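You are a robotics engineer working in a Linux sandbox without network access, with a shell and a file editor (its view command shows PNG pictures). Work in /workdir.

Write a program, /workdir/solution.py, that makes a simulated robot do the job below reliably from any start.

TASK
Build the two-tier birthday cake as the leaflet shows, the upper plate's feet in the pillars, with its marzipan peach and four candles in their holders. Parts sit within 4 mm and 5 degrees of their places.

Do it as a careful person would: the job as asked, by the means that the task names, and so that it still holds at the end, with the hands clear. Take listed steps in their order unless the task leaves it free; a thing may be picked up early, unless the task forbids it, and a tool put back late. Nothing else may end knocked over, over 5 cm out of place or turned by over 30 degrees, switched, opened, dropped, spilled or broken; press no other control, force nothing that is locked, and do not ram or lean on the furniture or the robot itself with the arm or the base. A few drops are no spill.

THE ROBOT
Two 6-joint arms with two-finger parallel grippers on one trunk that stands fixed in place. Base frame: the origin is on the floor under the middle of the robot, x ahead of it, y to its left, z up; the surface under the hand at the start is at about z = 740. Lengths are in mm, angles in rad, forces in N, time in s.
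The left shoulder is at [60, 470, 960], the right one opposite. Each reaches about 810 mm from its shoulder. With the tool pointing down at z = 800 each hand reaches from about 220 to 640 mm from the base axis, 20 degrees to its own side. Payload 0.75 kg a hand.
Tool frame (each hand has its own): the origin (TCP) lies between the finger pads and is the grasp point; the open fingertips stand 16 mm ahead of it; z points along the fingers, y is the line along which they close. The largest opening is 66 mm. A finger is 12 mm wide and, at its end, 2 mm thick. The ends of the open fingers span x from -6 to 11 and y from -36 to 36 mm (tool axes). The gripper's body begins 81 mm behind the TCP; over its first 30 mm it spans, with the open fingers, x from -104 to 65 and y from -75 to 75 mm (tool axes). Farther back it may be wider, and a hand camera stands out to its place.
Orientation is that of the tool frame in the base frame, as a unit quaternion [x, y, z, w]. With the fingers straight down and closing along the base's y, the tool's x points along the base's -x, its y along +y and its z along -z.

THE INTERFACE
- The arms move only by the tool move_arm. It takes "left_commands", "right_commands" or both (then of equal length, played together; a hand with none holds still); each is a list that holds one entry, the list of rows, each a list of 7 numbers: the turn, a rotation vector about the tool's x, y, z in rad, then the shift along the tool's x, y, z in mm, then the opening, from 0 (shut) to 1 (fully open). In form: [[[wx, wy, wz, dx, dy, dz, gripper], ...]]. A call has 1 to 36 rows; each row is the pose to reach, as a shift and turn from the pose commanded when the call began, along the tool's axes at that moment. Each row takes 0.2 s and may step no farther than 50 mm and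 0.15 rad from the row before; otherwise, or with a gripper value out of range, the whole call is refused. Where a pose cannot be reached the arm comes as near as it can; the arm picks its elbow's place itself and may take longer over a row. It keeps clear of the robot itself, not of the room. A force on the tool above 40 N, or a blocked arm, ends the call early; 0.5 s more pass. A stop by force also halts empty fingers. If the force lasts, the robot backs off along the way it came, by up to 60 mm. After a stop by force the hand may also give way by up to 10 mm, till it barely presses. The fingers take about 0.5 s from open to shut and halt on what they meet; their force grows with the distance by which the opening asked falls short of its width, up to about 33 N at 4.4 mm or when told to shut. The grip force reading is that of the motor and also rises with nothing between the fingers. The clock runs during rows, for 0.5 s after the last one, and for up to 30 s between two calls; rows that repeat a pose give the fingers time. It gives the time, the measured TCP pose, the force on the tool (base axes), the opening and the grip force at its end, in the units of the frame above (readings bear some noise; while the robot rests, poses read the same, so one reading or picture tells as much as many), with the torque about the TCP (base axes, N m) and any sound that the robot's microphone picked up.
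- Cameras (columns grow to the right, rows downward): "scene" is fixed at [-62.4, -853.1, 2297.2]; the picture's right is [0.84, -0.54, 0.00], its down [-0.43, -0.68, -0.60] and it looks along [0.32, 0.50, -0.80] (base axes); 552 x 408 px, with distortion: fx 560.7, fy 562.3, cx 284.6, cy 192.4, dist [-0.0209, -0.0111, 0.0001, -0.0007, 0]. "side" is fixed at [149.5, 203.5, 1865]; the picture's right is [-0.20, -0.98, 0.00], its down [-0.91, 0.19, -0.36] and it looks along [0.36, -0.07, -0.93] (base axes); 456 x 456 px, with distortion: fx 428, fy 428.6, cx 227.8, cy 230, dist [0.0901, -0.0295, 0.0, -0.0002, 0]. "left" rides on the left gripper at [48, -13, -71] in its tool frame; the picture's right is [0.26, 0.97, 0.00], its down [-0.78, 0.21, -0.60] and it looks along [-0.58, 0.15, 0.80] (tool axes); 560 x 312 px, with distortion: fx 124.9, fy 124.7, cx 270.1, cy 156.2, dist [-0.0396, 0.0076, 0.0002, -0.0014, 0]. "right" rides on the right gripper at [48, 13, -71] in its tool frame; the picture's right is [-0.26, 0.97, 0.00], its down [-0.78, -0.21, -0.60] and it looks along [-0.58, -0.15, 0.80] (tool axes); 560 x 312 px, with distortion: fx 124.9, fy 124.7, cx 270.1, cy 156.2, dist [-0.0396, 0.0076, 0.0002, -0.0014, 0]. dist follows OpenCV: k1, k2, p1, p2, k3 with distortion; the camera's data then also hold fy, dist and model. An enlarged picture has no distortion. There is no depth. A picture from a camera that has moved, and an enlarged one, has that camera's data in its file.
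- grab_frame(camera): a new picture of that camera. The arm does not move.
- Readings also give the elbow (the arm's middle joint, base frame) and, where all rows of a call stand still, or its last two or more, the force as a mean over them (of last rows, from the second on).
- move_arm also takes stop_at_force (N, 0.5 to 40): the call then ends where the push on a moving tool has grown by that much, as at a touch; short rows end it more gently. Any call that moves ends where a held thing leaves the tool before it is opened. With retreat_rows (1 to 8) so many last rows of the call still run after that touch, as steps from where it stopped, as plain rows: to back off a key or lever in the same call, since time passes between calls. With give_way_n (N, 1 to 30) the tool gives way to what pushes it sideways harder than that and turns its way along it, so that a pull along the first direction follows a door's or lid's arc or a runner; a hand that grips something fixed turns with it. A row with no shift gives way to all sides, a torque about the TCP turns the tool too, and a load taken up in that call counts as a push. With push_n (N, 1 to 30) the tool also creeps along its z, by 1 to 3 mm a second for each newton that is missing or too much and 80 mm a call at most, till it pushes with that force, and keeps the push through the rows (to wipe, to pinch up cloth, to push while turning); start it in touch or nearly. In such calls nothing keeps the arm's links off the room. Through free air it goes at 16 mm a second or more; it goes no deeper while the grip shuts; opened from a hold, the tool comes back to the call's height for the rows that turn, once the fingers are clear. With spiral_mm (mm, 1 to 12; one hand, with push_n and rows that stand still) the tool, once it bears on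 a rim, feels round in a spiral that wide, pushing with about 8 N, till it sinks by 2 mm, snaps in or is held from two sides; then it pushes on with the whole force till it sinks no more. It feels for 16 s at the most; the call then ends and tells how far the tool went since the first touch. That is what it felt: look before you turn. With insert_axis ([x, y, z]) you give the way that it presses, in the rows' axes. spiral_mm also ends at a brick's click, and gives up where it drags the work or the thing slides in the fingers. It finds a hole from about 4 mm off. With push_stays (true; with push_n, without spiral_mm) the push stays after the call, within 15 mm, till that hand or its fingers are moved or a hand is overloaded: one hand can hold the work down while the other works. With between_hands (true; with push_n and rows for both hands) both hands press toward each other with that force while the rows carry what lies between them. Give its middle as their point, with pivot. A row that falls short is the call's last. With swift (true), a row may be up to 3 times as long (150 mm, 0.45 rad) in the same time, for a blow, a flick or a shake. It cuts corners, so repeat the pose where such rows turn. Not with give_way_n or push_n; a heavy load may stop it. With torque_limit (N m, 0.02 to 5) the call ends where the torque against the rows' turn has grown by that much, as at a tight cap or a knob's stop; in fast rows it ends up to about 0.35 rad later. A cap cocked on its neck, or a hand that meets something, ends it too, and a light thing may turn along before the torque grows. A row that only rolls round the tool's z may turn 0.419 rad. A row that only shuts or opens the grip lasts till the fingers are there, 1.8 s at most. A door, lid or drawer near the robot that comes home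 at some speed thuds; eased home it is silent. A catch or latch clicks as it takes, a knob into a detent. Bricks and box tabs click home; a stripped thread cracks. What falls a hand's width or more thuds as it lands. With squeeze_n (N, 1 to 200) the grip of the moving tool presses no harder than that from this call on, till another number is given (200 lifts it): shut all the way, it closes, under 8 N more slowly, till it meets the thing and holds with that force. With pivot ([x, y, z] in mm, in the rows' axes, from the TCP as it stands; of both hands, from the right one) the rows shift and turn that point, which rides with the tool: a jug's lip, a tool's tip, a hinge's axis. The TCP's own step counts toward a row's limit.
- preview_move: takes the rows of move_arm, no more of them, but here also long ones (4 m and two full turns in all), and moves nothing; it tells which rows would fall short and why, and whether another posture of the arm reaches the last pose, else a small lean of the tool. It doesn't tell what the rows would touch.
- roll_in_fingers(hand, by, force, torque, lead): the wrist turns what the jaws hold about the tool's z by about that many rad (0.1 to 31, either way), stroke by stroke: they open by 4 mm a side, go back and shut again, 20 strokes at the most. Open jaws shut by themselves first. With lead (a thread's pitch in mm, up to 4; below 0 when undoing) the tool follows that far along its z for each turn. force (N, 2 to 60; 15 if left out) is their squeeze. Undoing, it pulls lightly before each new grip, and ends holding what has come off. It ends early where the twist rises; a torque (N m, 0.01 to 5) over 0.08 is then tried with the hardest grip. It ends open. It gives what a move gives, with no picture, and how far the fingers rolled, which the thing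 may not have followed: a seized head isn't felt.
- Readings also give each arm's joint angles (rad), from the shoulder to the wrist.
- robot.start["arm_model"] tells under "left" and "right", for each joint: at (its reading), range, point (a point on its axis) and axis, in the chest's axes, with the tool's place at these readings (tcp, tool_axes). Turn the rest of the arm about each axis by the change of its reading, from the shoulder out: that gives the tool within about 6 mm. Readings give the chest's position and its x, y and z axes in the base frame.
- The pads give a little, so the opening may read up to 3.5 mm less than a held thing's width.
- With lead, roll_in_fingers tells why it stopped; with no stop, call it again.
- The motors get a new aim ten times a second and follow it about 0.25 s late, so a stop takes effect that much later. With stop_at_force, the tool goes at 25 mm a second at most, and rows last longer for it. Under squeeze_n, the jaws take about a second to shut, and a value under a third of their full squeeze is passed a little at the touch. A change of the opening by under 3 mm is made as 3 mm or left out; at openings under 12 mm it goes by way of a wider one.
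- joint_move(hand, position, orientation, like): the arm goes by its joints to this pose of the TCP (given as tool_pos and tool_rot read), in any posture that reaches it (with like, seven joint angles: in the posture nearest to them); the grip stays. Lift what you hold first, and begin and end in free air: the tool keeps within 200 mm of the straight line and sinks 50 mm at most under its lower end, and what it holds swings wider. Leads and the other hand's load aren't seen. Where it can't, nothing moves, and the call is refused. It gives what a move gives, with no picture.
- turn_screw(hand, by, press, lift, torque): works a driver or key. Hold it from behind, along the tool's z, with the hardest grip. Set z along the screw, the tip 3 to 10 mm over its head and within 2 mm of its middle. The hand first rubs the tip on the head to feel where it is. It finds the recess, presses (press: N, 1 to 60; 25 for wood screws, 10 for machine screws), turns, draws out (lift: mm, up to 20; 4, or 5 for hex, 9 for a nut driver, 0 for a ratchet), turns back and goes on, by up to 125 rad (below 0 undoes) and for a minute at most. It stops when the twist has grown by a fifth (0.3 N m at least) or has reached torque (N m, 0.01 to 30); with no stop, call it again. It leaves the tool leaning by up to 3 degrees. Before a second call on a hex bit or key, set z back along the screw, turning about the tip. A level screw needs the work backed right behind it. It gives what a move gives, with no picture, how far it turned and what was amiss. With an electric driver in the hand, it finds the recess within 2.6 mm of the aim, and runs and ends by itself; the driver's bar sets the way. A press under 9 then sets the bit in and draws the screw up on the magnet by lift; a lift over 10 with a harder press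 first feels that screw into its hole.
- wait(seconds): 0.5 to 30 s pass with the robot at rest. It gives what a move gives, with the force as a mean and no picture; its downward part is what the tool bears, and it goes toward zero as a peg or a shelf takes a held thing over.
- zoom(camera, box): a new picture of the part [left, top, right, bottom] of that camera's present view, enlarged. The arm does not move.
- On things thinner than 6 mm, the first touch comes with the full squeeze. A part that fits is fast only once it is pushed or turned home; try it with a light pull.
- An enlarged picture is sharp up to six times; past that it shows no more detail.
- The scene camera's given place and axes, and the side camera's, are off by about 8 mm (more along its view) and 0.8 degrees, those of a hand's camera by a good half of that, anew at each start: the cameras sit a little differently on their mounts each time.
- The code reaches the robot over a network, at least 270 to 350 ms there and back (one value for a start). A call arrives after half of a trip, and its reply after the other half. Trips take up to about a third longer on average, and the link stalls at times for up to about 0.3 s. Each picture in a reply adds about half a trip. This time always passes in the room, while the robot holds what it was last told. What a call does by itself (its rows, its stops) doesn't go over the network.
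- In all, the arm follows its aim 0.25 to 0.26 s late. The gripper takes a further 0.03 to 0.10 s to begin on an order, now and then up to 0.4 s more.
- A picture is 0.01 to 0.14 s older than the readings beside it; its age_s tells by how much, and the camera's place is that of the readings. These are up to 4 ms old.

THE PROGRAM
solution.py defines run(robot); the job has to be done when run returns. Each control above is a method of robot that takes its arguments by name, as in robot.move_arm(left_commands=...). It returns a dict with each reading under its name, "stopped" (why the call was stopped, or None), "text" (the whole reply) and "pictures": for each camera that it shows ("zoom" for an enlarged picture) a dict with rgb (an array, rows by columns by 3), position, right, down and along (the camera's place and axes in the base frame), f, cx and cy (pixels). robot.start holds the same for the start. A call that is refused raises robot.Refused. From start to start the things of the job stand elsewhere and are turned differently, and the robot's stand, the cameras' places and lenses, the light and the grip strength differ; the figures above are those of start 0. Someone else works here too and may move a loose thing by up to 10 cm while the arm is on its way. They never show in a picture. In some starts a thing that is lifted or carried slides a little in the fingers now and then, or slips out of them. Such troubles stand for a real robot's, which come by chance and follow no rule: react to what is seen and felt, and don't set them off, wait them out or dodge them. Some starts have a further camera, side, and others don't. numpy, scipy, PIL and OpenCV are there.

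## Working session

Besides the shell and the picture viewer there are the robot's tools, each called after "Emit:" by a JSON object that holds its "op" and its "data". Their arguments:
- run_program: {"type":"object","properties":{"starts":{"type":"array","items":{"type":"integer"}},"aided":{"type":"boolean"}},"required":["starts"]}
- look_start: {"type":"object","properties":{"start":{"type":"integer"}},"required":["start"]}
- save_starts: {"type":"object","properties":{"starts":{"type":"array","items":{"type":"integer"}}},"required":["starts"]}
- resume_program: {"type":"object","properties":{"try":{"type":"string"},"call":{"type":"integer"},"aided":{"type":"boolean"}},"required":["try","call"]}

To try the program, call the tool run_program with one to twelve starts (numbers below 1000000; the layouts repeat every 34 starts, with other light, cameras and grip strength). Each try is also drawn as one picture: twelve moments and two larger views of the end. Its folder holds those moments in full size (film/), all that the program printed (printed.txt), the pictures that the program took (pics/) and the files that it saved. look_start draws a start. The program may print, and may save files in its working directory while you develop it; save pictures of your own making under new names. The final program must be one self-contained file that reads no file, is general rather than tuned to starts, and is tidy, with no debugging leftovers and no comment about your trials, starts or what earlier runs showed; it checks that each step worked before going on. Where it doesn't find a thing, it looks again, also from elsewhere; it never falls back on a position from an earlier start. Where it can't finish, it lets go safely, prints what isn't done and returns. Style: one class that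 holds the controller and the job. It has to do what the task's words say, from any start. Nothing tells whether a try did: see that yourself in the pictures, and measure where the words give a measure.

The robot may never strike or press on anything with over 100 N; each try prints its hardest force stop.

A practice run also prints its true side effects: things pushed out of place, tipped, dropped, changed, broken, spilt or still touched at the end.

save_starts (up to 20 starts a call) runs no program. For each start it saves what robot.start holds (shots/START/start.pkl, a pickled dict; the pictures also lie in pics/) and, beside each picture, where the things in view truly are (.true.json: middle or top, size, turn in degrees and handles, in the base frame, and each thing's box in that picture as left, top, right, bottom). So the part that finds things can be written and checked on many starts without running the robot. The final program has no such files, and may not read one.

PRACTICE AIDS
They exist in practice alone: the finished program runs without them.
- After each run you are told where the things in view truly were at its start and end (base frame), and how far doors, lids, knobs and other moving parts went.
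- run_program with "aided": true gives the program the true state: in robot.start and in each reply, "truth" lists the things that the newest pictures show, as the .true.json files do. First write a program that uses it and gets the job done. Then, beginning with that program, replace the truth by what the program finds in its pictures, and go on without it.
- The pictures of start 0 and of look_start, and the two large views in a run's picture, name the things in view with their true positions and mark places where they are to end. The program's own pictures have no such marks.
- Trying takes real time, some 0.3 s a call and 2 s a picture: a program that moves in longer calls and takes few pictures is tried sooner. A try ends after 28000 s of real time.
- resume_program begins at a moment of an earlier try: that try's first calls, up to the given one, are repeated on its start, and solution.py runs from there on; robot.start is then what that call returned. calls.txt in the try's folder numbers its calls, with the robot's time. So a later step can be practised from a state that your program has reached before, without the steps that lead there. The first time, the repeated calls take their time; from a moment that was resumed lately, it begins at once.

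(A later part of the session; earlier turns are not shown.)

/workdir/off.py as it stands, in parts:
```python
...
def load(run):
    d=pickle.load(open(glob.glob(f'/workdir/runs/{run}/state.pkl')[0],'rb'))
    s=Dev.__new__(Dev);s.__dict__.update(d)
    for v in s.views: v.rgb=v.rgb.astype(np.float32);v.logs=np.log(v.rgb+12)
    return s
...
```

```bash
cd /workdir; cat src/50_survey.py
```

```text
    # ------------------------------------------------------------ finding things

    def sweep(self):
        """Yields views of the whole table from the hands' cameras, from new places each time."""
        for arm in self.arms.values():
            self.park(self.other(arm))
            for x, y in ((380, 400), (620, 400), (620, 130), (380, 130)):
                point = np.array([x, -arm.side * y, TABLE])
                self.vantage(arm, point, 100, (300, 400), (0.95, 1.5))
                yield self.look(arm.name, point, 190)

    def spot(self, name, shape, views, top, headings=(0.0,)):
        """Where on the table the outline of a thing agrees best with the views, and how well."""
        x, y, heading = grid(np.arange(280, 860, 14.0), np.arange(-550, 620, 14.0), headings)
        frames = pose(turn(2, heading), np.c_[x, y, np.full(len(x), top)])
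        for solid in self.solids("table", "unknown", "riser", name, *self.parts):
            frames = frames[distance_from(solid, frames[:, :3, 3] * [1, 1, 0] + (TABLE + 46) * UP) > 10]
        shares = np.zeros(len(frames))
        for view in views:
            seen = np.flatnonzero(in_picture(view, project(view, frames[:, :3, 3])))
            for batch in (seen[k:k + 500] for k in range(0, len(seen), 500)):
                shares[batch] += agreement(shape[::len(shape) // 40 | 1], view, frames[batch], 12.0).clip(0) ** 2
        frame, shares = fit_outline(shape, views, frames[np.argsort(-shares)[:30]], [10, 10, 0, 0, 0, 0.1], finest=2.0)
        return frame, shares.max()

    def find_cake(self, name):
        """Looks for a cake with one camera after the other, till its pattern of holes is seen."""
        fixed = (self.look(camera, np.array([530.0, 200.0, TABLE]), 450)
                 for camera in self.lenses if camera not in self.arms)
        for view in itertools.chain(fixed, self.sweep(), self.sweep()):
            guess = self.spot(name, OUTLINES[name], [view], HOLES[name].top)[0]
            seen = sight(self.look(view.camera, guess[:3, 3], HOLES[name].size + 25), name, guess, slack=0.12)
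            if seen:
                self.places[name] = seen.pose
                return
        raise RuntimeError(f"the {name} is nowhere to be seen")

    def calibrate(self):
        """Learns the errors of both arms from many views of the cakes' holes."""
        sightings = []
        for arm in self.arms.values():
            self.park(self.other(arm))
            names = ["large cake"] * 11
            if arm is self.nearest_arm(self.places["small cake"][:3, 3]):
                names += ["small cake"] * 4
            used = [self.joints(arm)]

            def sameness(q, lines, lengths):
                return -norm((q[:, None] - used) * [3, 3, 2, 0.7, 1, 0.5]).min(axis=1).clip(0, 1.5)

            for name in names:
                known = sum(seen.view.camera == arm.name and seen.name == name for seen in sightings)
                guess, size = self.places[name], HOLES[name].size
                self.vantage(arm, guess[:3, 3], size, (170 if known else 260, 340), (0.6, 1.5), sameness)
                used.append(self.joints(arm))
                view = self.look(arm.name, guess[:3, 3], size + (10 if known > 2 else 30 if known else 70))
                seen = sight(view, name, guess, slack=0.08 if known > 2 else 0.22)
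                if seen:
                    sightings.append(seen)
                    if known < 3:
                        self.adjust(sightings)
            if sum(seen.view.camera == arm.name for seen in sightings) < 7:
                raise RuntimeError(f"the {arm.name} camera saw the cakes too seldom")
        if self.adjust(sightings) > 1.5:
            raise RuntimeError("the views of the cakes do not agree")

    def adjust(self, sightings):
        """Fits the errors of the arms and the places of the cakes to sightings of holes. Returns the misfit."""
        arms, names = list(self.arms.values()), sorted({seen.name for seen in sightings})
        spreads = [ARM_SPREAD] * 2 + [np.array([100.0, 100.0, 1.0])] * len(names)
        cuts, spread = np.cumsum([len(part) for part in spreads])[:-1], np.concatenate(spreads)

        def unpack(x):
            values = np.split(x * spread, cuts)
            return values[:2], {name: nudged(self.places[name], np.r_[value[:2], 0, 0, 0, value[2]])
                                for name, value in zip(names, values[2:])}

        def misfit(x):
            values, places = unpack(x)
            misses = [x]
            for arm, errors in zip(arms, values):
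                own = [seen for seen in sightings if seen.view.camera == arm.name]
                frames = self.camera_pose(arm.name, np.reshape([seen.view.joints for seen in own], (-1, 6)), errors)
                for seen, frame in zip(own, frames):
                    holes = outward(places[seen.name], HOLES[seen.name].points[seen.index])
                    miss = (project(seen.view, holes, frame) - seen.pixels).ravel()
                    miss /= 0.3 + 0.15 * scale_at(seen.view, seen.pose[:3, 3])
                    misses.append(miss / (1 + np.mean(miss ** 2) / 4) ** 0.25)
            return np.concatenate(misses)

        first = np.concatenate([arm.errors for arm in arms] + [np.zeros(3 * len(names))])
        result = least_squares(misfit, first / spread, method="lm", ftol=1e-5)
        values, places = unpack(result.x)
        self.places.update(places)
        for arm, errors in zip(arms, values):
            arm.errors = errors
        return np.sqrt(np.mean(result.fun[len(spread):] ** 2))


    def survey(self):
        """Calibrates the arms and finds out what stands on the table."""
        for arm in self.arms.values():
            self.park(arm)
        for name in HOLES:
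            self.find_cake(name)
        self.calibrate()
        self.places["room"] = pose(np.eye(3), self.places["large cake"][:3, 3])
        self.places["riser"] = self.places["small cake"]
        views = list(self.sweep())
        self.places["leaflet"] = self.spot("leaflet", OUTLINES["leaflet"], views, TABLE, np.linspace(-0.6, 0.6, 13))[0]
        for name, block in BLOCKS.items():
            shape = np.vstack([OUTLINES[name], standing(OUTLINES[block.kind], block.places)[::3]])
            guess = self.spot(name, shape, views, block.top, HEADINGS[::2])[0]
            views += next(self.close_views(guess[:3, 3], 100))
            self.places[name], shares = fit_outline(shape, views[-2:], guess, [8, 8, 0, 0, 0, 0.05], finest=1.0)
            if shares.max() < 0.35:
                raise RuntimeError(f"the {name} was not found")
            for part, place in zip(self.of_kind(block.kind), block.places):
                part.pose, part.sure = self.places[name] @ pose(np.eye(3), place), True
        del self.places["unknown"]
        for kind in PARTS:
            self.search(kind, views)

    def of_kind(self, kind):
        return [part for part in self.parts if part.kind == kind]

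    def close_views(self, point, size):
        """Yields two, three and four close views of a point, which may be moved meanwhile, each from another side."""
        arm, views = self.nearest_arm(point), []

        def sameness(q, lines, lengths):
            return lengths / 250 + sum(2 * np.clip(1 - angle_between(lines, point - view.pose[:3, 3]), 0, 1)
                                       for view in views)

        self.park(self.other(arm))
        for _ in range(4):
            self.vantage(arm, point, size, (100 + size, 280 + size), (0.5, 1.45 if len(views) < 2 else 1.0), sameness)
            views.append(self.look(arm.name, point, size + 10))
            if len(views) > 1:
                yield views

    def blots(self, kind, views):
        """Yields the places where the views show something of a part's colour and size, the likeliest first."""
        model, cell = PARTS[kind], 2.5
        x, y = np.meshgrid(np.arange(200, 850, cell), self.places["room"][1, 3] + np.arange(-620, 590, cell))
        points = np.dstack([x, y, np.full(x.shape, TABLE)])
        for solid in self.solids("table", "stand", "room", "leaflet", *self.parts):
            over = distance_from(solid, points * [1, 1, 0] + solid.pose[2, 3] * UP) < 0
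            points[over, 2] = points[over, 2].clip(solid.pose[2, 3] + solid.half[-1])
        points += model.rest[1] * UP
        body, around = (cv2.getStructuringElement(cv2.MORPH_ELLIPSE, (int(size / cell) | 1,) * 2)
                        for size in (model.girth, 45))
        found = []
        for view in views:
            image = np.nan_to_num(tint(model.paint, colours_at(view, points)), nan=20.0).clip(0)
            image = cv2.morphologyEx(cv2.morphologyEx(image, cv2.MORPH_TOPHAT, around), cv2.MORPH_OPEN, body)
            image = cv2.GaussianBlur(np.where(image < 8, image, 0), (0, 0), model.girth / cell / 2)
            peaks = (image == ndimage.maximum_filter(image, 7)) & (image > 0.25)
            found += zip(image[peaks], points[peaks], itertools.repeat(view))
        for _, point, view in sorted(found, key=lambda blot: -blot[0]):
            beam = np.linspace(point, view.pose[:3, 3], 150)
            if all(distance_from(solid, beam).min() > 2.5 for solid in self.solids()):
                yield point

    def search(self, kind, views):
        """Finds the missing parts of a kind, by a close look at whatever resembles them in the views."""
        tried = []
        for point in self.blots(kind, views):
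            missing = [part for part in self.of_kind(kind) if part.pose is None]
            if not missing or len(tried) >= 8:
                return
            if all(norm(point - old) > 15 for old in tried):
                tried.append(point)
                missing[0].pose, missing[0].sure = pose(np.eye(3), point - PARTS[kind].middle * UP), False
                self.study(missing[0])

    def match(self, part, views, frames, shift, tilt):
        """Fits the outline of a part, as far as it does not stick in something, to the views."""
        shape = OUTLINES[part.kind]
        if np.ndim(frames) == 2:
            points = outward(frames, shape[:, :3])
            shape = shape[np.min([distance_from(solid, points) for solid in self.solids("table", part)], axis=0) > -1.5]
        return fit_outline(shape, views, frames, [shift] * 3 + [tilt] * 3, PARTS[part.kind].middle)

    def guesses(self, part, views):
        """Poses of a part, turned every way, about the places near it where the views agree on its colour."""
        model = PARTS[part.kind]
        points = middle_of(part) + self.random.normal(size=(30000, 3)) * [18, 18, 12]
        values = np.array([np.nan_to_num(tint(model.paint, colours_at(view, points))) for view in views])
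        values = np.sort(values - np.median(values, axis=1, keepdims=True).clip(0), axis=0)[-2].clip(0.02, 1.5)
        values *= np.min([distance_from(solid, points) for solid in self.solids(part)], axis=0) > 0.6 * model.girth
        middles = self.random.choice(points, 1500, p=values ** 4 / np.sum(values ** 4))
        axes = unit(self.random.normal(size=(1500, 3)) * np.repeat([[1, 1, 1], [1, 1, 0.05], [1, 1, 9]], [600, 700, 200], 0))
        return pose(upright(axes), middles - model.middle * axes)

    def study(self, part):
        """Finds out exactly how a part lies. One that is not there counts as missing."""
        model, point = PARTS[part.kind], middle_of(part)
        for views in self.close_views(point, 20 + np.ptp(model.ends) / 2):
            frame, shares = max((self.match(part, views, frames, 3.0, 0.2)
                                 for frames in (part.pose, self.guesses(part, views))), key=lambda fit: fit[1].sum())
            if np.sort(shares)[-2] > (0.5 if model.paint == WHITE else 0.6 - 0.09 * len(views)):
                self.settle(part, frame)
                return
            if shares.max() < 0.2:
                break
            point[:] = outward(frame, model.middle * UP)
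        part.pose = part.seat = None

    def settle(self, part, frame):
        """Notes where a part was seen, and the seat that it rests in, if any."""
        part.pose, part.sure, part.seat = frame, True, None
        for index in self.free_seats(part.kind):
            if norm(middle_of(part) - outward(self.seat(part.kind, index), PARTS[part.kind].middle * UP)) < 2.5:
                part.seat = index

    def confirm(self, part, views):
        """Checks by the views, or else by closer ones, where a part is that should be in a seat."""
        frame, shares = self.match(part, views, part.pose, 2.0, 0.04)
        self.settle(part, frame)
        if shares.max() < 0.3 or part.seat is None:
            self.study(part)

    def seated_on(self, name):
        return [part for part in self.parts if part.seat is not None and PARTS[part.kind].cake == name]

    def cake_outline(self, name):
        """A cake's empty holes, what stands in the others, and its plate."""
        model, seated = HOLES[name], self.seated_on(name)
        places = np.reshape([inward(self.places[name], part.pose[:3, 3]) for part in seated], (-1, 3))
        shape = [standing(OUTLINES[part.kind], [place])[::3] for part, place in zip(seated, places)]
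        shape += [rim(DARK, hole, model.radius, 20) for hole in model.points if np.all(norm(places - hole) > 10)]
        return np.vstack(shape + [OUTLINES["plate"]] * (name == "small cake"))

    def track(self, name, views, frames=None, rise=0.0):
        """Follows a cake that may have slid a little, with all that it carries."""
        old, stacked = self.places[name], self.stacked()
        new, shares = fit_outline(self.cake_outline(name), views, old if frames is None else frames,
                                  [4, 4, rise, 0, 0, 0.04])
        if shares.max() < 0.33:
            raise RuntimeError(f"the {name} is not where it was")
        change = new @ np.linalg.inv(old)
        for moved in HOLES if stacked and abs(new[2, 3] - old[2, 3]) < 2 else [name]:
            self.places[moved] = change @ self.places[moved]
            for part in self.seated_on(moved):
                part.pose = change @ part.pose

    def inspect(self, name):
        """Looks again where a cake stands and whether its parts are in their seats."""
        old = self.places[name]
        turns = pose(turn(2, np.linspace(-0.75, 0.75, 21)), np.zeros(3))
        views = next(self.close_views(old[:3, 3], 80))
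        try:
            self.track(name, views, old @ turns, 3.0)
        except RuntimeError:
            place = self.spot(name, OUTLINES[name], next(self.close_views(old[:3, 3], 150)), old[2, 3])[0][:3, 3]
            views = next(self.close_views(place, 120))
            self.track(name, views, pose(old[:3, :3], place) @ turns, 3.0)
        for part in self.seated_on(name):
            self.confirm(part, views)
```

```bash
cd /workdir; cat src/60_parts.py src/70_plate.py src/80_job.py
```

```text
    # ------------------------------------------------------------ planning

    def seat(self, kind, index):
        """The pose in which a part rests in one of its seats."""
        model = PARTS[kind]
        return pose(np.eye(3), outward(self.places[model.cake], model.seats[index]))

    def free_seats(self, kind):
        """The empty seats for a kind of part, those first that the others would be in the way of."""
        free = set(range(len(PARTS[kind].seats))) - {part.seat for part in self.of_kind(kind)}
        shoulder = self.nearest_arm(self.places["large cake"][:3, 3]).shoulder
        return sorted(free, key=lambda index: -norm(self.seat(kind, index)[:3, 3] - shoulder))

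    def holds_for(self, kind, index):
        """All ways for an arm to hold a part, each rated by how well it serves at the seat."""
        model = PARTS[kind]
        frame, ways = shifted(self.seat(kind, index), model.drop * UP), []
        for arm, grip in itertools.product(self.arms.values(), model.grips):
            way = grasps(*grip)
            way.arm, way.at_seat = arm, rate(arm, frame @ way.tools, way.width, self.solids("table"))[0].max(axis=1)
            ways.append(way)
        return ways

    def best_take(self, part, frame, ways, enough):
        """The best way to take a part that lies like that. Its worth is over 2 if it also serves at the seat."""
        best = Record(worth=-np.inf)
        for way in ways:
            scores, postures = rate(way.arm, frame @ way.tools, way.width, self.solids("table", part))
            use = np.where(way.at_seat >= enough, 2.5 + way.at_seat + way.liking, way.for_table)
            worth = np.where(scores >= 0, scores + use[:, None], -np.inf)
            choice = np.unravel_index(worth.argmax(), worth.shape)
            if worth[choice] > best.worth:
                best = Record(worth=worth[choice], part=part, arm=way.arm, width=way.width,
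                              tool=way.tools[choice], postures=postures[choice])
        return best

    def best_put(self, arm, frame):
        """How well the arm can bring its load to a pose, turned about its axis at will, and in which postures."""
        tools = frame @ pose(turn(2, HEADINGS), np.zeros(3)) @ np.linalg.inv(arm.load.pose)
        scores, postures = rate(arm, tools, arm.load.width, self.solids("table"))
        return scores.max(), postures[scores.argmax()]

    # ------------------------------------------------------------ handling parts

    def fill(self, kind):
        """Seats all parts of a kind. One that can't be taken as its seat needs it is first laid down another way."""
        for index in self.free_seats(kind):
            for attempt in range(5):
                ways = self.holds_for(kind, index)
                enough = np.clip(max(way.at_seat.max() for way in ways) - 0.2 - 0.15 * attempt, 0.2, 0.75)
                arm = self.fetch(kind, ways, enough)
                score, postures = self.best_put(arm, shifted(self.seat(kind, index), PARTS[kind].drop * UP))
                if score >= enough - 0.15:
                    self.insert(arm, index, postures)
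                    break
                self.lay_down(arm, ways, enough)
            else:
                raise RuntimeError(f"no hand can bring a {kind} to its seat")

    def fetch(self, kind, ways, enough):
        """Picks up the handiest loose part of a kind. Returns the arm that holds it."""
        for part in self.parts:
            if part.pose is not None and not part.sure:
                self.study(part)
        if any(part.pose is None for part in self.of_kind(kind)):
            self.search(kind, list(self.sweep()))
        takes = [self.best_take(part, part.pose, ways, enough) for part in self.of_kind(kind)
                 if part.pose is not None and part.seat is None]
        take = max(takes, key=lambda option: option.worth, default=None)
        if take is None or take.worth == -np.inf:
            raise RuntimeError(f"no {kind} is within reach")
        self.pick(take)
        return take.arm

    def pick(self, take):
        arm, part, model = take.arm, take.part, PARTS[take.part.kind]
        self.park(self.other(arm))
        self.grip(arm, take.width + SPARE)
        self.travel(arm, take.postures[BEHIND])
        part.sure = False
        view = self.look(arm.name, middle_of(part), 20 + np.ptp(model.ends) / 5)
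        frame, shares = self.match(part, [view], part.pose, 1.5, 0.0)
        sideways = across(unit(middle_of(part) - view.pose[:3, 3]))
        shift = sideways @ (frame - part.pose)[:3, 3] @ sideways
        if shares[0] < 0.2 or norm(shift) > 4:
            raise RuntimeError(f"the {part.kind} does not lie as it did")
        part.pose = shifted(part.pose, shift)
        arm.way_out = self.tool(arm)
        self.glide(arm, part.pose @ take.tool, within=0.9)
        self.grip(arm, 0, model.force)
        if not -4 < self.gap(arm) - take.width < 3:
            raise RuntimeError(f"the {arm.name} hand missed the {part.kind}")
        tool = self.tool(arm)
        arm.load = Record(kind=part.kind, part=part, width=take.width,
                          pose=between_pads(np.linalg.inv(tool) @ part.pose, model.middle))
        part.pose, part.seat, arm.way_out = None, None, shifted(tool, LIFT * UP)
        self.withdraw(arm)

    def withdraw(self, arm):
        """Leaves a narrow place by the way that was noted on coming there."""
        goal, arm.way_out = arm.way_out, None
        self.glide(arm, goal)

    def release(self, arm):
        """Lets go of a part and draws the fingers back from it."""
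        load, tool = arm.load, self.tool(arm)
        load.part.pose, load.part.sure, arm.load = tool @ load.pose, False, None
        self.grip(arm, load.width + SPARE)
        arm.way_out = backed(tool, STANDOFF)
        self.withdraw(arm)

    def lay_down(self, arm, ways=(), enough=0.0):
        """Lays the load on a free spot of the table, if possible so that it can be taken from there to its seat."""
        load, model = arm.load, PARTS[arm.load.kind]
        spots = np.c_[self.random.uniform([250, -350], [600, 450], (400, 2)), np.full(400, TABLE + model.rest[1] + 1)]
        room = np.min([distance_from(solid, spots) for solid in self.solids("table")], axis=0)
        spots = spots[np.argsort(np.abs(spots[:, 1]) / 10 - room.clip(0, 60 + np.ptp(model.ends) / 2))[:40]]
        options = []
        for spot, heading in zip(spots, 2.4 * np.arange(len(spots))):
            axes = turn(2, heading) @ turn(1, model.rest[0])
            frame = pose(axes, spot - model.middle * axes[:, 2])
            score, postures = self.best_put(arm, frame)
            if score >= 0:
                options.append((score / 2 + max(self.best_take(load.part, frame, ways, enough).worth, 0), postures))
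            if sum(worth > 4 for worth, _ in options) >= 2:
                break
        if not options:
            raise RuntimeError(f"there is no place to lay the {load.kind} down")
        postures = max(options, key=lambda option: option[0])[1]
        self.park(self.other(arm))
        self.travel(arm, postures[ABOVE])
        arm.way_out = self.tool(arm)
        self.glide(arm, tool_pose(arm, postures[THERE]), within=1.5)
        self.release(arm)

    def watch(self, arm, postures, point, size, slopes):
        """Brings the other hand's camera to where it sees the arm at work at a point, from the side."""
        own = self.camera_pose(arm.name, postures[THERE])[:3, 3]
        others = self.neighbour(self.other(arm))
        others += [solid for q in postures for solid in arm_solids(arm, q, self.gap(arm))]

        def sameness(q, lines, lengths):
            return lengths / 200 + 1.5 * np.cos(bearing(lines) - bearing(point - own)) ** 2

        self.grip(self.other(arm), WIDEST)
        self.vantage(self.other(arm), point, size, (100 + size, 400 + size), slopes, sameness, others)

    def both_views(self, point, margin):
        return [self.look(name, point, margin) for name in self.arms]

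    def sight_load(self, arm, play):
        """Sees with both cameras how a part sits in the hand. Returns the views."""
        load, tool = arm.load, self.tool(arm)
        ends = PARTS[load.kind].ends
        views = self.both_views(outward(tool @ load.pose, (np.mean(ends) - 5) * UP), np.ptp(ends) / 2 + 12)
        frame, shares = self.match(load.part, views, tool @ load.pose, play, 0.05 * play)
        if shares.min() < 0.12 or shares.mean() < 0.25:
            raise RuntimeError(f"the {load.kind} can't be made out in the hand")
        load.pose = np.linalg.inv(tool) @ frame
        return views

    def insert(self, arm, index, postures):
        """Puts the load into a seat, guided by both cameras."""
        load, part, model = arm.load, arm.load.part, PARTS[arm.load.kind]
        top, size = self.places[model.cake][:3, 3], HOLES[model.cake].size
        self.travel(arm, postures[ABOVE])
        self.watch(arm, postures, self.seat(load.kind, index)[:3, 3] + 15 * UP, size, (0.45, 0.8))
        self.track(model.cake, [self.look(self.other(arm).name, top, size)])
        seat = self.seat(load.kind, index)[:3, 3]

        def over_seat(height):
            frame = self.tool(arm) @ load.pose
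            return pose(swing(frame[:3, 2], UP) @ frame[:3, :3], seat + height * UP) @ np.linalg.inv(load.pose)

        arm.way_out = self.tool(arm)
        for play in (3.0, 1.2):
            self.sight_load(arm, play)
            self.glide(arm, over_seat(model.depth + 4), within=0.5)
        for height in np.linspace(model.depth - 4, model.drop, int((model.depth - model.drop) / 12) + 2):
            self.glide(arm, over_seat(height), learn=False)
            reached = (self.tool(arm) @ load.pose)[2, 3] - seat[2]
            if reached > height + 3.5:
                break
        if reached > model.depth - 4:
            raise RuntimeError(f"the {load.kind} does not go into its seat")
        self.release(arm)
        part.pose = pose(np.eye(3), seat)
        self.confirm(part, self.both_views(middle_of(part), np.ptp(model.ends) / 2 + 8))
        if part.seat != index:
            raise RuntimeError(f"the {part.kind} is not home in its seat")

    # ------------------------------------------------------------ the upper tier

    def on_pillars(self):
        """The pose of the small cake when its feet are in the pillars."""
        tops = [outward(part.pose, PARTS["pillar"].ends[1] * UP) for part in self.of_kind("pillar")]
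        return pose(self.places["large cake"][:3, :3], np.mean(tops, axis=0) + (TIER - 1) * UP)

    def stacked(self):
        if self.free_seats("pillar"):
            return False
        miss = difference(self.on_pillars(), self.places["small cake"])
        return norm(miss[:2]) < 4 and abs(miss[2]) < 2.5 and abs(wrap(miss[5], np.pi / 2)) < 0.07

    def on_riser(self):
        return self.places["small cake"][2, 3] < HOLES["small cake"].top + 20

    def stack(self):
        """Sets the plate on the pillars. Its rim can't be pinched without harm to the cake, so one finger goes under
        it, between two feet, and the other rests lightly on the cake."""
        if self.stacked():
            return
        if self.on_riser():
            self.inspect("large cake")
        for _ in range(5):
            self.inspect("small cake")
            if self.stacked() or self.free_seats("pillar"):
                break
            arm = self.nearest_arm(self.places["small cake"][:3, 3])
            way = self.plate_way(arm)
            if way.twist:
                self.turn_plate(arm, way)
            else:
                self.lift_plate(arm, way)
                self.lower_plate(arm)
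        if not self.stacked():
            raise RuntimeError("the plate does not rest in the pillars")

    def plate_way(self, arm):
        """The best side from which to take the plate, and the twist that first gets its feet out of the way."""
        cake, goal = self.places["small cake"], self.on_pillars()
        solids = self.solids("table", "small cake", "riser", *self.of_kind("pillar"))

        def worth(sides, hand, stages):
            q = posture(arm, sides[:, None] @ np.array([under_plate(hand, *stage) for stage in stages]), -1)
            easy = ease(arm, q).min(axis=1)
            room = clearance(arm, np.nan_to_num(q).reshape(-1, 6), WIDEST, solids).reshape(len(q), -1).min(axis=1)
            return np.where(easy > 0, np.minimum(room / 15, 1) + np.minimum(easy, 0.3), -9.0)

        ways = []
        for hand in (1, -1):
            sides = pose(turn(2, HEADINGS), cake[:3, 3])
            stages = [(31, -7, 9, WIDEST), (90, -7, 9, WIDEST), (90, LIFT, 9, WIDEST), (31, 160, 0, CLASP)]
            for side, at_start in zip(sides, worth(sides, hand, stages)):
                askew = wrap(bearing(side[:3, 0]) - bearing(cake[:3, 0]) + 0.05 * hand, np.pi / 2)
                twist = askew if abs(askew) > 0.22 else 0.0
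                ends = goal @ pose(turn(2, askew - twist - 0.05 * hand + np.arange(4) * np.pi / 2), np.zeros(3))
                at_end = worth(ends, hand, [(40, 0, 0, CLASP), (90, 0, 0, CLASP), (15, 75, 0, CLASP)])
                if min(at_start, at_end.max()) > 0 and (self.on_riser() or not twist):
                    ways.append(Record(hand=hand, side=side, twist=twist, end=ends[at_end.argmax()],
                                       worth=at_start + at_end.max() - 0.6 * bool(twist) - 0.3 * abs(askew)))
        if not ways:
            raise RuntimeError("there is no room to take the plate")
        return max(ways, key=lambda way: way.worth)

    def come_to_plate(self, arm, side, hand):
        self.grip(arm, WIDEST, GENTLE)
        self.travel(arm, posture(arm, side @ under_plate(hand, 90, LIFT, 9, WIDEST), -1))
        arm.way_out = side @ under_plate(hand, 90, -7, 9, WIDEST)
        self.glide(arm, arm.way_out, within=1.2)

    def turn_plate(self, arm, way):
        """Turns the plate on its riser by pushing a foot aside with the lower finger."""
        aside = -np.sign(way.twist) * way.side[:3, 1]
        first, last = (shifted(way.side, aside * by) for by in (60 * np.sin(np.pi / 4 - abs(way.twist)) - 23, 26))
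        self.come_to_plate(arm, first, way.hand)
        for side, reach in ((first, 37), (last, 37), (shifted(last, -10 * aside), 37)):
            self.glide(arm, side @ under_plate(way.hand, reach, -7, 9, WIDEST))
        arm.way_out = side @ under_plate(way.hand, 90, -7, 9, WIDEST)
        self.withdraw(arm)

    def clasp_plate(self, arm, side, hand, reach):
        """Slides the lower finger under the plate and shuts the hand till the upper one bears on the cake."""
        self.glide(arm, side @ under_plate(hand, reach + 1, -7, 8, arm.opening), within=1.2)
        for height, opening in ((-5, 56), (-3, 50)):
            self.glide(arm, side @ under_plate(hand, reach, height, 6.5, arm.opening), learn=False)
            self.relax(arm)
            self.grip(arm, opening, GENTLE)
        self.grip(arm, CLASP, GENTLE)

    def sight_plate(self, camera, guess, spread):
        """The pose of the small cake as its plate shows it."""
        view = self.look(camera, outward(guess, -TIER * UP), 85)
        frame, shares = fit_outline(OUTLINES["plate"], [view], guess, spread, -TIER)
        if shares[0] < 0.15:
            raise RuntimeError("the plate is not where it should be")
        return frame

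    def lift_plate(self, arm, way):
        """Takes the plate and carries it over the pillars. Where the riser keeps the finger from the plate's middle,
        the plate is first drawn part way off it."""
        cake, side, hand = self.places["small cake"], way.side, way.hand
        self.come_to_plate(arm, side, hand)
        for _ in range(4):
            reach = max(14, 31 - inward(side, self.places["riser"][:3, 3])[0] if self.on_riser() else 0)
            self.clasp_plate(arm, side, hand, reach)
            if reach < 18:
                break
            for farther in np.linspace(0, reach - 8, 4)[1:]:
                self.glide(arm, side @ under_plate(hand, reach + farther, 2, 7, CLASP), learn=False)
            self.relax(arm)
            self.grip(arm, 62, GENTLE)
            cake = self.sight_plate(arm.name, shifted(cake, (14 - reach) * side[:3, 0]), [4, 4, 0.2, 0, 0, 0.02])
            self.places["small cake"], side = cake, pose(side[:3, :3], cake[:3, 3])
        else:
            raise RuntimeError("the plate does not follow the fingers")
        held = np.linalg.inv(side @ under_plate(hand, reach + 2, 1.5, 0, CLASP)) @ cake
        arm.load, arm.way_out = Record(kind="small cake", pose=held, width=CLASP), None
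        for height, slope in ((8, 3), (12, 1), (20, 0), (way.end[2, 3] + 75 - cake[2, 3], 0)):
            self.glide(arm, side @ under_plate(hand, reach, height, slope, CLASP), stride=50)
        self.glide(arm, way.end @ under_plate(hand, reach + 2, 75, 0, CLASP), stride=60)

    def lower_plate(self, arm):
        """Brings the feet down into the pillars, guided by the other hand's camera, and takes the fingers away."""
        goal, load = self.on_pillars(), arm.load
        askew = bearing((self.tool(arm) @ load.pose)[:3, 0]) - bearing(goal[:3, 0])
        goal = goal @ pose(turn(2, askew - wrap(askew, np.pi / 2)), np.zeros(3))
        tools = shifted(goal, np.outer([0, 35], UP)) @ np.linalg.inv(load.pose)
        self.watch(arm, posture(arm, np.vstack([tools, backed(tools, 75)]), -1), goal[:3, 3] - 20 * UP, 75, (0.6, 0.9))
        self.glide(arm, tools[1], stride=25)
        for height, play in ((17, 4.0), (12, 2.0)):
            tool = self.tool(arm)
            frame = self.sight_plate(self.other(arm).name, tool @ load.pose, play * np.repeat([1, 0.02], 3))
            load.pose = np.linalg.inv(tool) @ frame
            self.glide(arm, shifted(goal, height * UP) @ np.linalg.inv(load.pose), within=0.7)
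        for height in (7, 3, -1.5):
            self.glide(arm, shifted(goal, height * UP) @ np.linalg.inv(load.pose), learn=False)
        self.places["small cake"], arm.load = goal, None
        self.relax(arm)
        self.grip(arm, 62, GENTLE)
        arm.way_out = backed(self.tool(arm), 75)
        self.withdraw(arm)

    # ------------------------------------------------------------ the job

    def let_go(self):
        """Frees both hands and takes them out of narrow places."""
        for arm in self.arms.values():
            self.relax(arm)
            if arm.load and not self.holds(arm):
                arm.load = None
            if not arm.load and arm.opening < WIDEST:
                self.grip(arm, min(self.gap(arm) + SPARE, WIDEST))
            if arm.way_out is not None:
                self.withdraw(arm)
        for arm in self.arms.values():
            if arm.load:
                (self.lay_down if arm.load.kind in PARTS else self.lower_plate)(arm)

    def work(self):
        """Does what is left of the leaflet's steps, in their order."""
        self.let_go()
        if "unknown" in self.places:
            self.survey()
        else:
            self.inspect("large cake" if self.on_riser() else "small cake")
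        self.fill("pillar")
        self.stack()
        for kind in ("peach", "holder", "candle"):
            self.fill(kind)
        self.inspect("small cake")

    def undone(self):
        left = [f"{len(self.free_seats(kind))} x {kind}" for kind in PARTS if self.free_seats(kind)]
        return left if self.stacked() else left + ["the upper tier"]

    def build(self):
        for _ in range(25):
            self.attempt(self.work)
            if not self.undone():
                break
        self.attempt(self.let_go)
        for arm in self.arms.values():
            self.attempt(self.park, arm)
        print("Not in place: " + ", ".join(self.undone()) if self.undone() else "The cake is built.")

    @staticmethod
    def attempt(step, *arguments):
        try:
            step(*arguments)
        except RuntimeError as setback:
            print(f"Setback: {setback}.")


def run(robot):
    CakeBuilder(robot).build()
```

```bash
cd /workdir; cat dev.py mk.py fits.py off.py ed.py; grep -v '   at ' runs/032_start7/log.txt | cut -c1-220 | head -150
```

```text
import sys,pickle,time,traceback,copy,os
from cake import *
import cake
np.set_printoptions(precision=2,suppress=True,linewidth=200)
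R=np.radians
def fmt(F,mid=0): return f"{outward(F,mid*UP).round(1).tolist()} t{np.degrees(angle_between(F[:3,2],UP)):.1f}@{np.degrees(bearing(F[:3,2])):.0f}"
class Count:
    def __init__(s,r,n=0): s.r=r;s.n=n;s.start=r.start;s.Refused=r.Refused
    def __getattr__(s,k):
        def f(**a):
            s.n+=1;r=getattr(s.r,k)(**a)
            if r.get('stopped'): print(f'  #{s.n} STOP',r['stopped'][:110])
            for w in ('thud','click','crack','sound'):
                if w in r['text']: print(f'  #{s.n} SOUND',[l for l in r['text'].split('\n') if w in l][0][:100]);break
            if 'truth' in r: s.truth=r['truth']
            return r
        return f
class Dev(CakeBuilder):
    def __init__(s,robot,run=None):
        if run:
            s.__dict__.update(pickle.load(open(f'/workdir/runs/{run}','rb')));s.robot=Count(robot,s.calls);s.views=[];s.reading=robot.start;s.t0=time.time();s.fits=[];return
        s.t0=time.time();s.views=[];s.tag='';s.fits=[]
        super().__init__(Count(robot))
        s.L,s.R=s.arms['left'],s.arms['right']
    def p(s,*a): print(f'#{getattr(getattr(s,"robot",0),"n",0)} v{len(s.views)}',*a,flush=True)
    def look(s,*a,**k):
        v=super().look(*a,**k);f=sys._getframe(1)
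        while f.f_code.co_name in('both_views','close_views','<listcomp>'): f=f.f_back
        v.id=len(s.views);w=copy.copy(v);w.rgb=v.rgb.round().astype(np.uint8);w.logs=None;w.tag=s.tag or f.f_code.co_name;w.tools={n:s.tool(a) for n,a in s.arms.items()};w.gaps={n:s.gap(a) for n,a in s.arms.items()};s.views.append(w)
        return v
    def adjust(s,S):
        s.mis=super().adjust(S);s.nS=len(S);return s.mis
    def calibrate(s):
        try: super().calibrate()
        finally: s.p('calibrated',s.nS,round(s.mis,2),[s.places[n][:2,3] for n in HOLES])
    def match(s,part,views,frames,*a,**k):
        F,sh=super().match(part,views,frames,*a,**k);m=PARTS[part.kind].middle;f=sys._getframe(1)
        while f.f_code.co_name[0]=='<': f=f.f_back
        s.fits.append((part.kind,[v.id for v in views],F,frames if np.ndim(frames)==2 else None,f.f_code.co_name))
        s.p(f' f{len(s.fits)-1}',f.f_code.co_name,part.kind,fmt(F,m),sh,'d',(outward(F,m*UP)-outward(frames,m*UP)).round(1) if np.ndim(frames)==2 else 'global');return F,sh
    def track(s,n,*a):
        o=s.places[n];r=super().track(n,*a);s.p(' track',n,difference(s.places[n],o)[[0,1,2,5]]*[1,1,1,57.3],last[0]);return r
    def pick(s,t):
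        T=t.part.pose@t.tool
        s.p('PICK',t.part.kind,t.arm.name,fmt(t.part.pose,PARTS[t.part.kind].middle),f'worth {t.worth:.2f} w{t.width} slope {np.degrees(np.arcsin(-T[2,2])):.0f} inpart {np.degrees(np.arcsin(-t.tool[2,2])):.0f} head {np.degrees(bearing(T[:3,2])):.0f} camup {t.tool[2,0]>0}')
        try: super().pick(t)
        finally: s.p(' gap',s.gap(t.arm),s.reading[t.arm.name+'_grip_force'])
    def insert(s,arm,index,Q):
        T=tool_pose(arm,Q[0]);s.p('INSERT',arm.load.kind,index,f'head {np.degrees(bearing(T[:3,2])):.0f}',s.seat(arm.load.kind,index)[:3,3],Q[0])
        super().insert(arm,index,Q);s.mark()
    def release(s,arm):
        s.p(' release',fmt(s.tool(arm)@arm.load.pose));super().release(arm)
    def glide(s,arm,goal,*a,**k):
        super().glide(arm,goal,*a,**k)
        if k.get('learn')==False or k.get('within',9)<1: s.p('  at',(s.tool(arm)-goal)[:3,3].round(1),np.degrees(norm(difference(goal,s.tool(arm))[3:])).round(1))
    def mark(s):
        s.calls=s.robot.n;pickle.dump({k:v for k,v in s.__dict__.items() if k not in('robot','views','fits')},open(f'm{s.calls}.pkl','wb'));s.p('MARK',round(time.time()-s.t0),'s cpu',round(time.process_time()))
    def save(s,name='state.pkl'):
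        s.calls=s.robot.n;pickle.dump({k:v for k,v in s.__dict__.items() if k!='robot'},open(name,'wb'))
    def survey(s):
        super().survey();s.p('surveyed',{n:s.places[n][:2,3].round(1).tolist() for n in (*BLOCKS,'leaflet')});s.mark()
    def plate_way(s,arm):
        w=super().plate_way(arm);s.p('PLATE',w.hand,f'head {np.degrees(bearing(w.side[:3,0])):.0f}->{np.degrees(bearing(w.end[:3,0])):.0f} twist {np.degrees(w.twist):.0f} worth {w.worth:.2f}',w.side[:3,3]);return w
    def clasp_plate(s,arm,side,h,r):
        super().clasp_plate(arm,side,h,r);s.p(' clasp reach',round(r,1),s.gap(arm),s.reading[arm.name+'_grip_force'])
    def sight_plate(s,cam,g,sp):
        F=super().sight_plate(cam,g,sp);s.fits.append(('small cake',[len(s.views)-1],F,None,'plate'));s.p(f' f{len(s.fits)-1} plate',fmt(F,-49),'in tool',inward(s.tool(s.L),outward(F,-49*UP)),difference(F,g)*[1,1,1,57,57,57],last[0]);return F
    def stack(s):
        w=s.stacked();super().stack()
        if not w: s.mark()
    budget=1
    def attempt(s,step,*a):
        try: step(*a)
        except RuntimeError as e:
            s.p('SETBACK',e,[f.name for f in traceback.extract_tb(e.__traceback__) if 'dev.py' not in f.filename][1:]);s.budget-=1
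            if s.budget<=0: raise SystemExit
    def go(s,f=None):
        try: (f or s.build)()
        except SystemExit: pass
        except Exception: print(traceback.format_exc()[-900:])
        s.mark();s.save()
last=[0];_fit=cake.fit_outline
def _spy(*a,**k):
    r=_fit(*a,**k);last[0]=r[1];return r
cake.fit_outline=_spy
def quiet():
    "everything goes to log.txt; only the last lines are printed"
    import atexit
    sys.stdout=open('log.txt','w')
def tail():
    sys.stdout.flush();sys.stdout=sys.__stdout__
import sys
st=repr(sys.argv[1]+'.pkl') if sys.argv[1]!='-' else 'None';extra=sys.argv[3] if len(sys.argv)>3 else 's.go()'
open('/workdir/solution.py','w').write(f'''import sys,os,contextlib; sys.path.insert(0,'/workdir')
from dev import *
def run(robot):
    with contextlib.redirect_stdout(open('log.txt','w')):
        s=Dev(robot,{st});s.budget={sys.argv[2]};{extra}
    print(*[l for l in open('log.txt') if 'SETBACK' in l or 'Error' in l or 'built' in l or 'Not in' in l])
''')
from off import *
s=load(sys.argv[1]);ims=[];lab=[]
for i in sys.argv[4:]:
    kind,ids,F,F0,tag=s.fits[int(i)]
    for j in ids:
        sh=OUTLINES[kind] if kind in PARTS else np.vstack([OUTLINES['plate']]+[rim(DARK,h,3.9,12) for h in HOLES[kind].points])
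        im=draw(s.views[j],sh,F);c=int(np.clip(project(s.views[j],F[:3,3])[0],180,380))
        ims.append(im[:,c-180:c+180]);lab.append(f'f{i} v{j} {tag} {s.views[j].camera}')
mont(ims,int(sys.argv[2]),h=int(sys.argv[3]),labels=lab)
from dev import *
from mont import mont
import glob
def load(run):
    d=pickle.load(open(glob.glob(f'/workdir/runs/{run}/state.pkl')[0],'rb'))
    s=Dev.__new__(Dev);s.__dict__.update(d)
    for v in s.views: v.rgb=v.rgb.astype(np.float32);v.logs=np.log(v.rgb+12)
    return s
def planeview(v,O,U,V,ur,vr,k,step,gamma=1):
    a,b=np.meshgrid(np.arange(*ur,1/k),np.arange(*vr,1/k))
    uv=project(v,O+a[...,None]*U+b[...,None]*V).astype(np.float32)
    im=cv2.remap((255*(v.rgb[:,:,::-1]/255)**gamma).astype(np.uint8),uv[...,0],uv[...,1],cv2.INTER_CUBIC)
    for x in range(int(np.ceil(ur[0]/step))*step,ur[1],step): c=int(round((x-ur[0])*k));im[::5,c]=(0,255,255);cv2.putText(im,str(x),(c,im.shape[0]-3),0,.35,(0,255,255))
    for y in range(int(np.ceil(vr[0]/step))*step,vr[1],step): r=int(round((y-vr[0])*k));im[r,::5]=(0,255,255);cv2.putText(im,str(y),(0,r),0,.35,(0,255,255))
    return im

def draw(v,shape,F,im=None,col=(255,0,255)):
    im=v.rgb[:,:,::-1].astype(np.uint8).copy() if im is None else im
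    got=[];old=cv2.remap
    def spy(a,m,*r,**k): got.append(m);return old(a,m,*r,**k)
    cv2.remap=spy;agreement(shape,v,F[None],0);cv2.remap=old
    for p in got[0][0]:
        if np.abs(p).max()<2000: cv2.circle(im,tuple(int(x) for x in (p*16).round()),16,col,-1,cv2.LINE_AA,4)
    return im
import glob
def sub(a,b,n=1):
    hits=[f for f in sorted(glob.glob('/workdir/src/*.py')) if a in open(f).read()]
    assert len(hits)>=1,('missing',a[:80])
    tot=sum(open(f).read().count(a) for f in hits)
    assert n==0 or tot==n,('count',tot,a[:80])
    for f in hits: t=open(f).read();open(f,'w').write(t.replace(a,b))
def between(a,z,b):
    f=[f for f in sorted(glob.glob('/workdir/src/*.py')) if a in open(f).read()];assert len(f)==1,(a,f)
    t=open(f[0]).read();i=t.index(a);j=t.index(z,i+len(a)) if z else len(t);open(f[0],'w').write(t[:i]+b+t[j:])
#486 v2  track large cake [  -0.25    2.11    0.29 -179.7 ] [0.7  0.66]
#486 v2  f0 confirm pillar [540.2, 73.6, 851.0] t0.4@29 [0.65 0.65] d [ 0.6 -0.1  0.2]
#486 v2  f1 confirm pillar [540.8, -11.3, 850.6] t1.2@179 [0.7  0.66] d [ 0.1 -0.3  0.3]
#486 v2  f2 confirm pillar [625.1, 73.2, 850.1] t1.1@178 [0.71 0.67] d [-0.1 -0.3 -0.3]
#486 v2  f3 confirm pillar [626.2, -12.2, 849.6] t0.4@-89 [0.73 0.64] d [ 0.8  0.5 -0.6]
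#493 v4  track large cake [  0.66  -1.18  -0.51 179.64] [0.55 0.66]
#493 v4  f4 confirm pillar [627.1, -12.7, 849.3] t0.9@125 [0.65 0.63] d [ 1.2 -0.4 -1.2]
#493 v4  f5 confirm pillar [626.1, 73.7, 849.6] t1.6@165 [0.65 0.65] d [ 0.2  1.1 -0.5]
#493 v4  f6 confirm pillar [540.5, -11.9, 850.0] t0.8@15 [0.62 0.69] d [-0.6 -0.5  0.3]
#493 v4  f7 confirm pillar [541.6, 74.2, 850.0] t3.9@-147 [0.48 0.67] d [1.1 0.2 0.9]
#502 v6  track small cake [-0.13 -0.21 -0.04  0.05] [0.72 0.65]
#502 v6 PLATE -1 head -24->-76 twist 0 worth 2.15 [632.92 400.85 832.96]
#525 v6  clasp reach 31.0 45.5 1.5
#532 v7  f8 plate [617.4, 407.5, 784.6] t0.0@-0 in tool [ 2.08 20.45 51.2 ] [-0.04 -0.23  0.62  0.    0.    0.74] [0.41]
  #544 STOP stopped in row 3 (left hand): the held thing left the tool; the commanded pose is now the measured one
#545 v7  clasp reach 14.1 45.5 2.7
#571 v8  f9 plate [585.1, 33.0, 906.4] t1.5@-79 in tool [ 1.52 23.52 29.54] [1.63 0.79 0.46 1.62 0.36 0.26] [0.59]
#574 v9  f10 plate [583.6, 31.5, 886.6] t1.7@-171 in tool [ 1.18 24.22 28.84] [-1.14  0.54 -0.74  0.24 -1.54 -0.74] [0.66]
#602 v11  track small cake [   0.11   -0.45    0.35 -180.  ] [0.67 0.62]
#602 v11 MARK 153 s cpu 6
#602 v11 PICK peach right [470.8, -380.7, 753.2] t72.9@106 worth 4.59 w26.0 slope 77 inpart 25 head -25 camup False
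#611 v12  f11 pick peach [471.0, -380.7, 752.3] t72.9@106 [0.83] d [ 0.2 -0.1 -0.9]
#620 v12  gap 24.1 4.3
#620 v12 INSERT peach 0 head 65 [583.5   30.3  920.04] [ 0.64  0.85  1.01 -1.97 -0.49  1.84]
#622 v12 SETBACK the right arm would not move: it found no way there; nothing moved ['fill', 'insert', 'travel', 'send']
#630 v12  release [270.6, 2.5, 750.1] t71.8@-0
#650 v14  track small cake [-0.19 -0.01 -0.17  0.06] [0.65 0.59]
#656 v16  f12 study peach [281.5, 4.4, 752.1] t72.5@-1 [0.68 0.67] d [-0.9  2.  -1.9]
#656 v16  f13 study peach [281.8, 4.5, 752.2] t72.5@-1 [0.65 0.67] d global
#656 v16 PICK peach left [281.5, 4.4, 752.1] t72.5@-1 worth 4.59 w26.0 slope 65 inpart 25 head -113 camup False
#662 v17  f14 pick peach [282.5, 3.6, 750.3] t72.5@-1 [0.81] d [ 1.  -0.9 -1.8]
#679 v17  gap 24.6 3.1
#679 v17 INSERT peach 0 head -78 [583.3   30.29 919.87] [ 0.47  0.84  1.01  1.26  0.87 -1.6 ]
#689 v18  track small cake [ 0.38 -0.31  0.    0.07] [0.35]
#691 v20  f15 sight_load peach [585.8, 30.6, 983.7] t1.2@117 [0.56 0.49] d [ 0.3  0.1 -0.2]
#700 v22  f16 sight_load peach [582.3, 29.3, 954.9] t1.0@-89 [0.61 0.46] d [-0.1 -0.1  0.5]
#711 v22  release [583.9, 30.8, 924.7] t0.3@-145
#718 v24  f17 confirm peach [583.5, 30.6, 932.3] t2.4@-166 [0.54 0.59] d [-0.2  0.6 -0.1]
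#718 v24 MARK 288 s cpu 11
#761 v34  f18 study holder [575.7, -108.2, 758.1] t34.4@-116 [0.32 0.03] d [ 5.7 -8.8 10.6]
#761 v34  f19 study holder [563.5, -118.0, 773.0] t6.6@161 [0.42 0.42] d global
#761 v34 PICK holder right [400.8, -106.6, 747.2] t90.8@-156 worth 0.90 w15.0 slope 83 inpart -5 head -103 camup False
#764 v35  f20 pick holder [400.1, -106.8, 746.5] t90.8@-156 [0.63] d [-0.7 -0.2 -0.6]
#774 v35  gap 13.9 28.2
#780 v35  release [268.3, 4.0, 749.3] t89.8@0
#799 v37  f21 study holder [280.4, 1.2, 751.8] t39.4@78 [0.01 0.01] d [ 5.6 -2.8  2.5]
#799 v37  f22 study holder [324.5, 44.5, 746.9] t90.9@68 [0.6  0.38] d global
#803 v38  f23 study holder [277.7, 0.9, 755.7] t92.0@34 [0.   0.01 0.01] d [ 2.9 -3.   6.4]
#803 v38  f24 study holder [324.2, 44.7, 747.2] t90.7@68 [0.59 0.38 0.65] d global
#803 v38 PICK holder left [324.2, 44.7, 747.2] t90.7@68 worth 0.90 w15.0 slope 77 inpart -5 head -2 camup False
#807 v39  f25 pick holder [324.3, 45.4, 745.7] t90.7@68 [0.6] d [ 0.1  0.7 -1.5]
#821 v39  gap 13.9 28.2
#827 v39  release [289.0, -0.9, 748.1] t90.0@-0
#845 v41  f26 study holder [295.5, -1.9, 745.8] t89.3@0 [0.66 0.54] d [-0.  -1.  -2.3]
#845 v41  f27 study holder [295.6, -1.9, 745.8] t89.2@0 [0.66 0.54] d global
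#845 v41 PICK holder left [295.5, -1.9, 745.8] t89.3@0 worth 0.90 w15.0 slope 82 inpart -5 head -43 camup False
#856 v42  f28 pick holder [296.2, -1.3, 745.7] t89.3@0 [0.59] d [ 0.6  0.6 -0. ]
#869 v42  gap 13.3 27.6
#878 v42  release [349.7, 0.5, 748.8] t90.0@0
#889 v44  f29 study holder [352.1, -5.1, 747.4] t89.0@-2 [0.51 0.62] d [-4.  -5.6 -1.4]
#889 v44  f30 study holder [352.2, -5.1, 747.3] t89.2@-2 [0.5  0.62] d global
#889 v44 PICK holder left [352.1, -5.1, 747.4] t89.0@-2 worth 0.90 w15.0 slope 75 inpart -5 head -68 camup False
#891 v45  f31 pick holder [352.8, -5.3, 745.5] t89.0@-2 [0.61] d [ 0.7 -0.2 -1.9]
#904 v45  gap 13.9 28.3
#911 v45  release [286.3, -2.8, 748.2] t90.3@0
#930 v47  f32 study holder [293.6, -4.1, 746.4] t89.4@0 [0.62 0.51] d [ 0.8 -1.3 -1.8]
#930 v47  f33 study holder [293.6, -4.1, 746.4] t89.4@0 [0.62 0.5 ] d global
#930 v47 PICK holder left [293.6, -4.1, 746.4] t89.4@0 worth 0.90 w15.0 slope 80 inpart -5 head -57 camup False
#940 v48  f34 pick holder [294.3, -3.7, 745.4] t89.4@0 [0.6] d [ 0.7  0.4 -1. ]
#954 v48  gap 13.6 27.7
#959 v48  release [303.9, 20.0, 748.1] t90.0@-85
#964 v48 SETBACK no hand can bring a holder to its seat ['fill']
#975 v50  track small cake [-0.15  0.06  0.21  0.17] [0.57 0.58]
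#975 v50  f35 confirm peach [583.3, 30.4, 931.6] t10.5@-106 [0.64 0.65] d [ 0.  -0.2 -0.9]
#983 v52  f36 study holder [304.0, 13.0, 746.9] t90.8@-84 [0.63 0.62] d [-0.4 -0.5 -1.2]
#983 v52  f37 study holder [304.0, 13.0, 746.9] t90.8@-84 [0.64 0.62] d global
#983 v52 PICK holder left [304.0, 13.0, 746.9] t90.8@-84 worth 0.90 w15.0 slope 83 inpart -5 head -139 camup False
#987 v53  f38 pick holder [304.2, 11.9, 745.5] t90.8@-84 [0.62] d [ 0.1 -1.1 -1.4]
#999 v53  gap 13.6 27.9
#1008 v53  release [270.2, -9.9, 749.0] t89.8@52
#1029 v55  f39 study holder [276.7, -3.2, 746.0] t89.9@53 [0.62 0.58] d [ 2.5  1.5 -3. ]
#1029 v55  f40 study holder [276.7, -3.2, 746.0] t89.9@53 [0.62 0.58] d global
#1029 v55 PICK holder left [276.7, -3.2, 746.0] t89.9@53 worth 3.59 w15.0 slope 64 inpart 25 head -114 camup False
#1038 v56  f41 pick holder [275.9, -2.8, 744.9] t89.9@53 [0.69] d [-0.8  0.4 -1.2]
#1052 v56  gap 13.3 28.3
#1052 v56 INSERT holder 3 head -0 [614.54  30.18 920.07] [ 0.87  0.95  0.83  2.   -0.82 -1.72]
#1054 v56 SETBACK the left arm would not move: it found no way there; nothing moved ['fill', 'insert', 'travel', 'send']
#1054 v56 MARK 705 s cpu 71
```

```bash
cd /workdir; grep -nE '^ *(61[89]|62[0-4]|105[1-4])\b' runs/032_start7/calls.txt | cut -c1-420; head -3 runs/032_start7/calls.txt | cut -c1-300; python3 -c "
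import pickle;d=pickle.load(open('shots/7/start.pkl','rb'));print(d['arm_model']['left']['range'],d['arm_model']['right']['range'])"; cat sim.py truth.py
```

```text
618:618 753.8 s joint_move
619:619 754.9 s joint_move
620:620 755.9 s joint_move
621:621 758.0 s joint_move
622:622 759.3 s joint_move
623:623 761.4 s move_arm
624:624 762.4 s joint_move
1051:1051 1332.5 s joint_move
1052:1052 1334.6 s joint_move
1 1.0 s joint_move
2 2.0 s joint_move
3 3.3 s joint_move
[[-3.05433, 3.05433], [-1.81514, 1.22173], [0.0, 0.0], [0.03491, 3.10669], [-3.05433, 3.05433], [-1.8326, 2.19911], [-3.05433, 3.05433]] [[-3.05433, 3.05433], [-1.81514, 1.22173], [0.0, 0.0], [0.03491, 3.10669], [-3.05433, 3.05433], [-1.8326, 2.19911], [-3.05433, 3.05433]]
from off import *
from truth import truth
def world(k):
    T=truth(k);P={'table':pose(np.eye(3),[0,0,740]),'stand':pose(np.eye(3),[0,0,740])}
    g=lambda n:[t for t in T if t['name']==n]
    for n,z in (('large cake',822),('small cake',833),('pillar block',780),('candle block',766)):
        if g(n): t=g(n)[0];P[n]=pose(turn(2,R(t['yaw'])),[*t['centre'][:2],z])
    if 'pillar block' not in P: P['pillar block']=pose(turn(2,R(g('cake pillar')[0]['yaw'])),[*np.mean([t['centre'][:2] for t in g('cake pillar')],0),780])
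    if 'candle block' not in P:
        C=g('birthday candle');A=turn(2,R(C[0]['yaw']));P['candle block']=pose(A,np.r_[np.mean([t['centre'][:2] for t in C],0),766]+A@[20.5,-25,0])
    P['room']=pose(np.eye(3),P['large cake'][:3,3])
    return P,T
import json,glob,numpy as np
def truth(s):
    th={}
    for f in glob.glob(f'/workdir/shots/{s%34}/pics/*.true.json'):
        for t in json.load(open(f))['things']: th[(t['name'],tuple(t['centre']))]=t
    return list(th.values())
```

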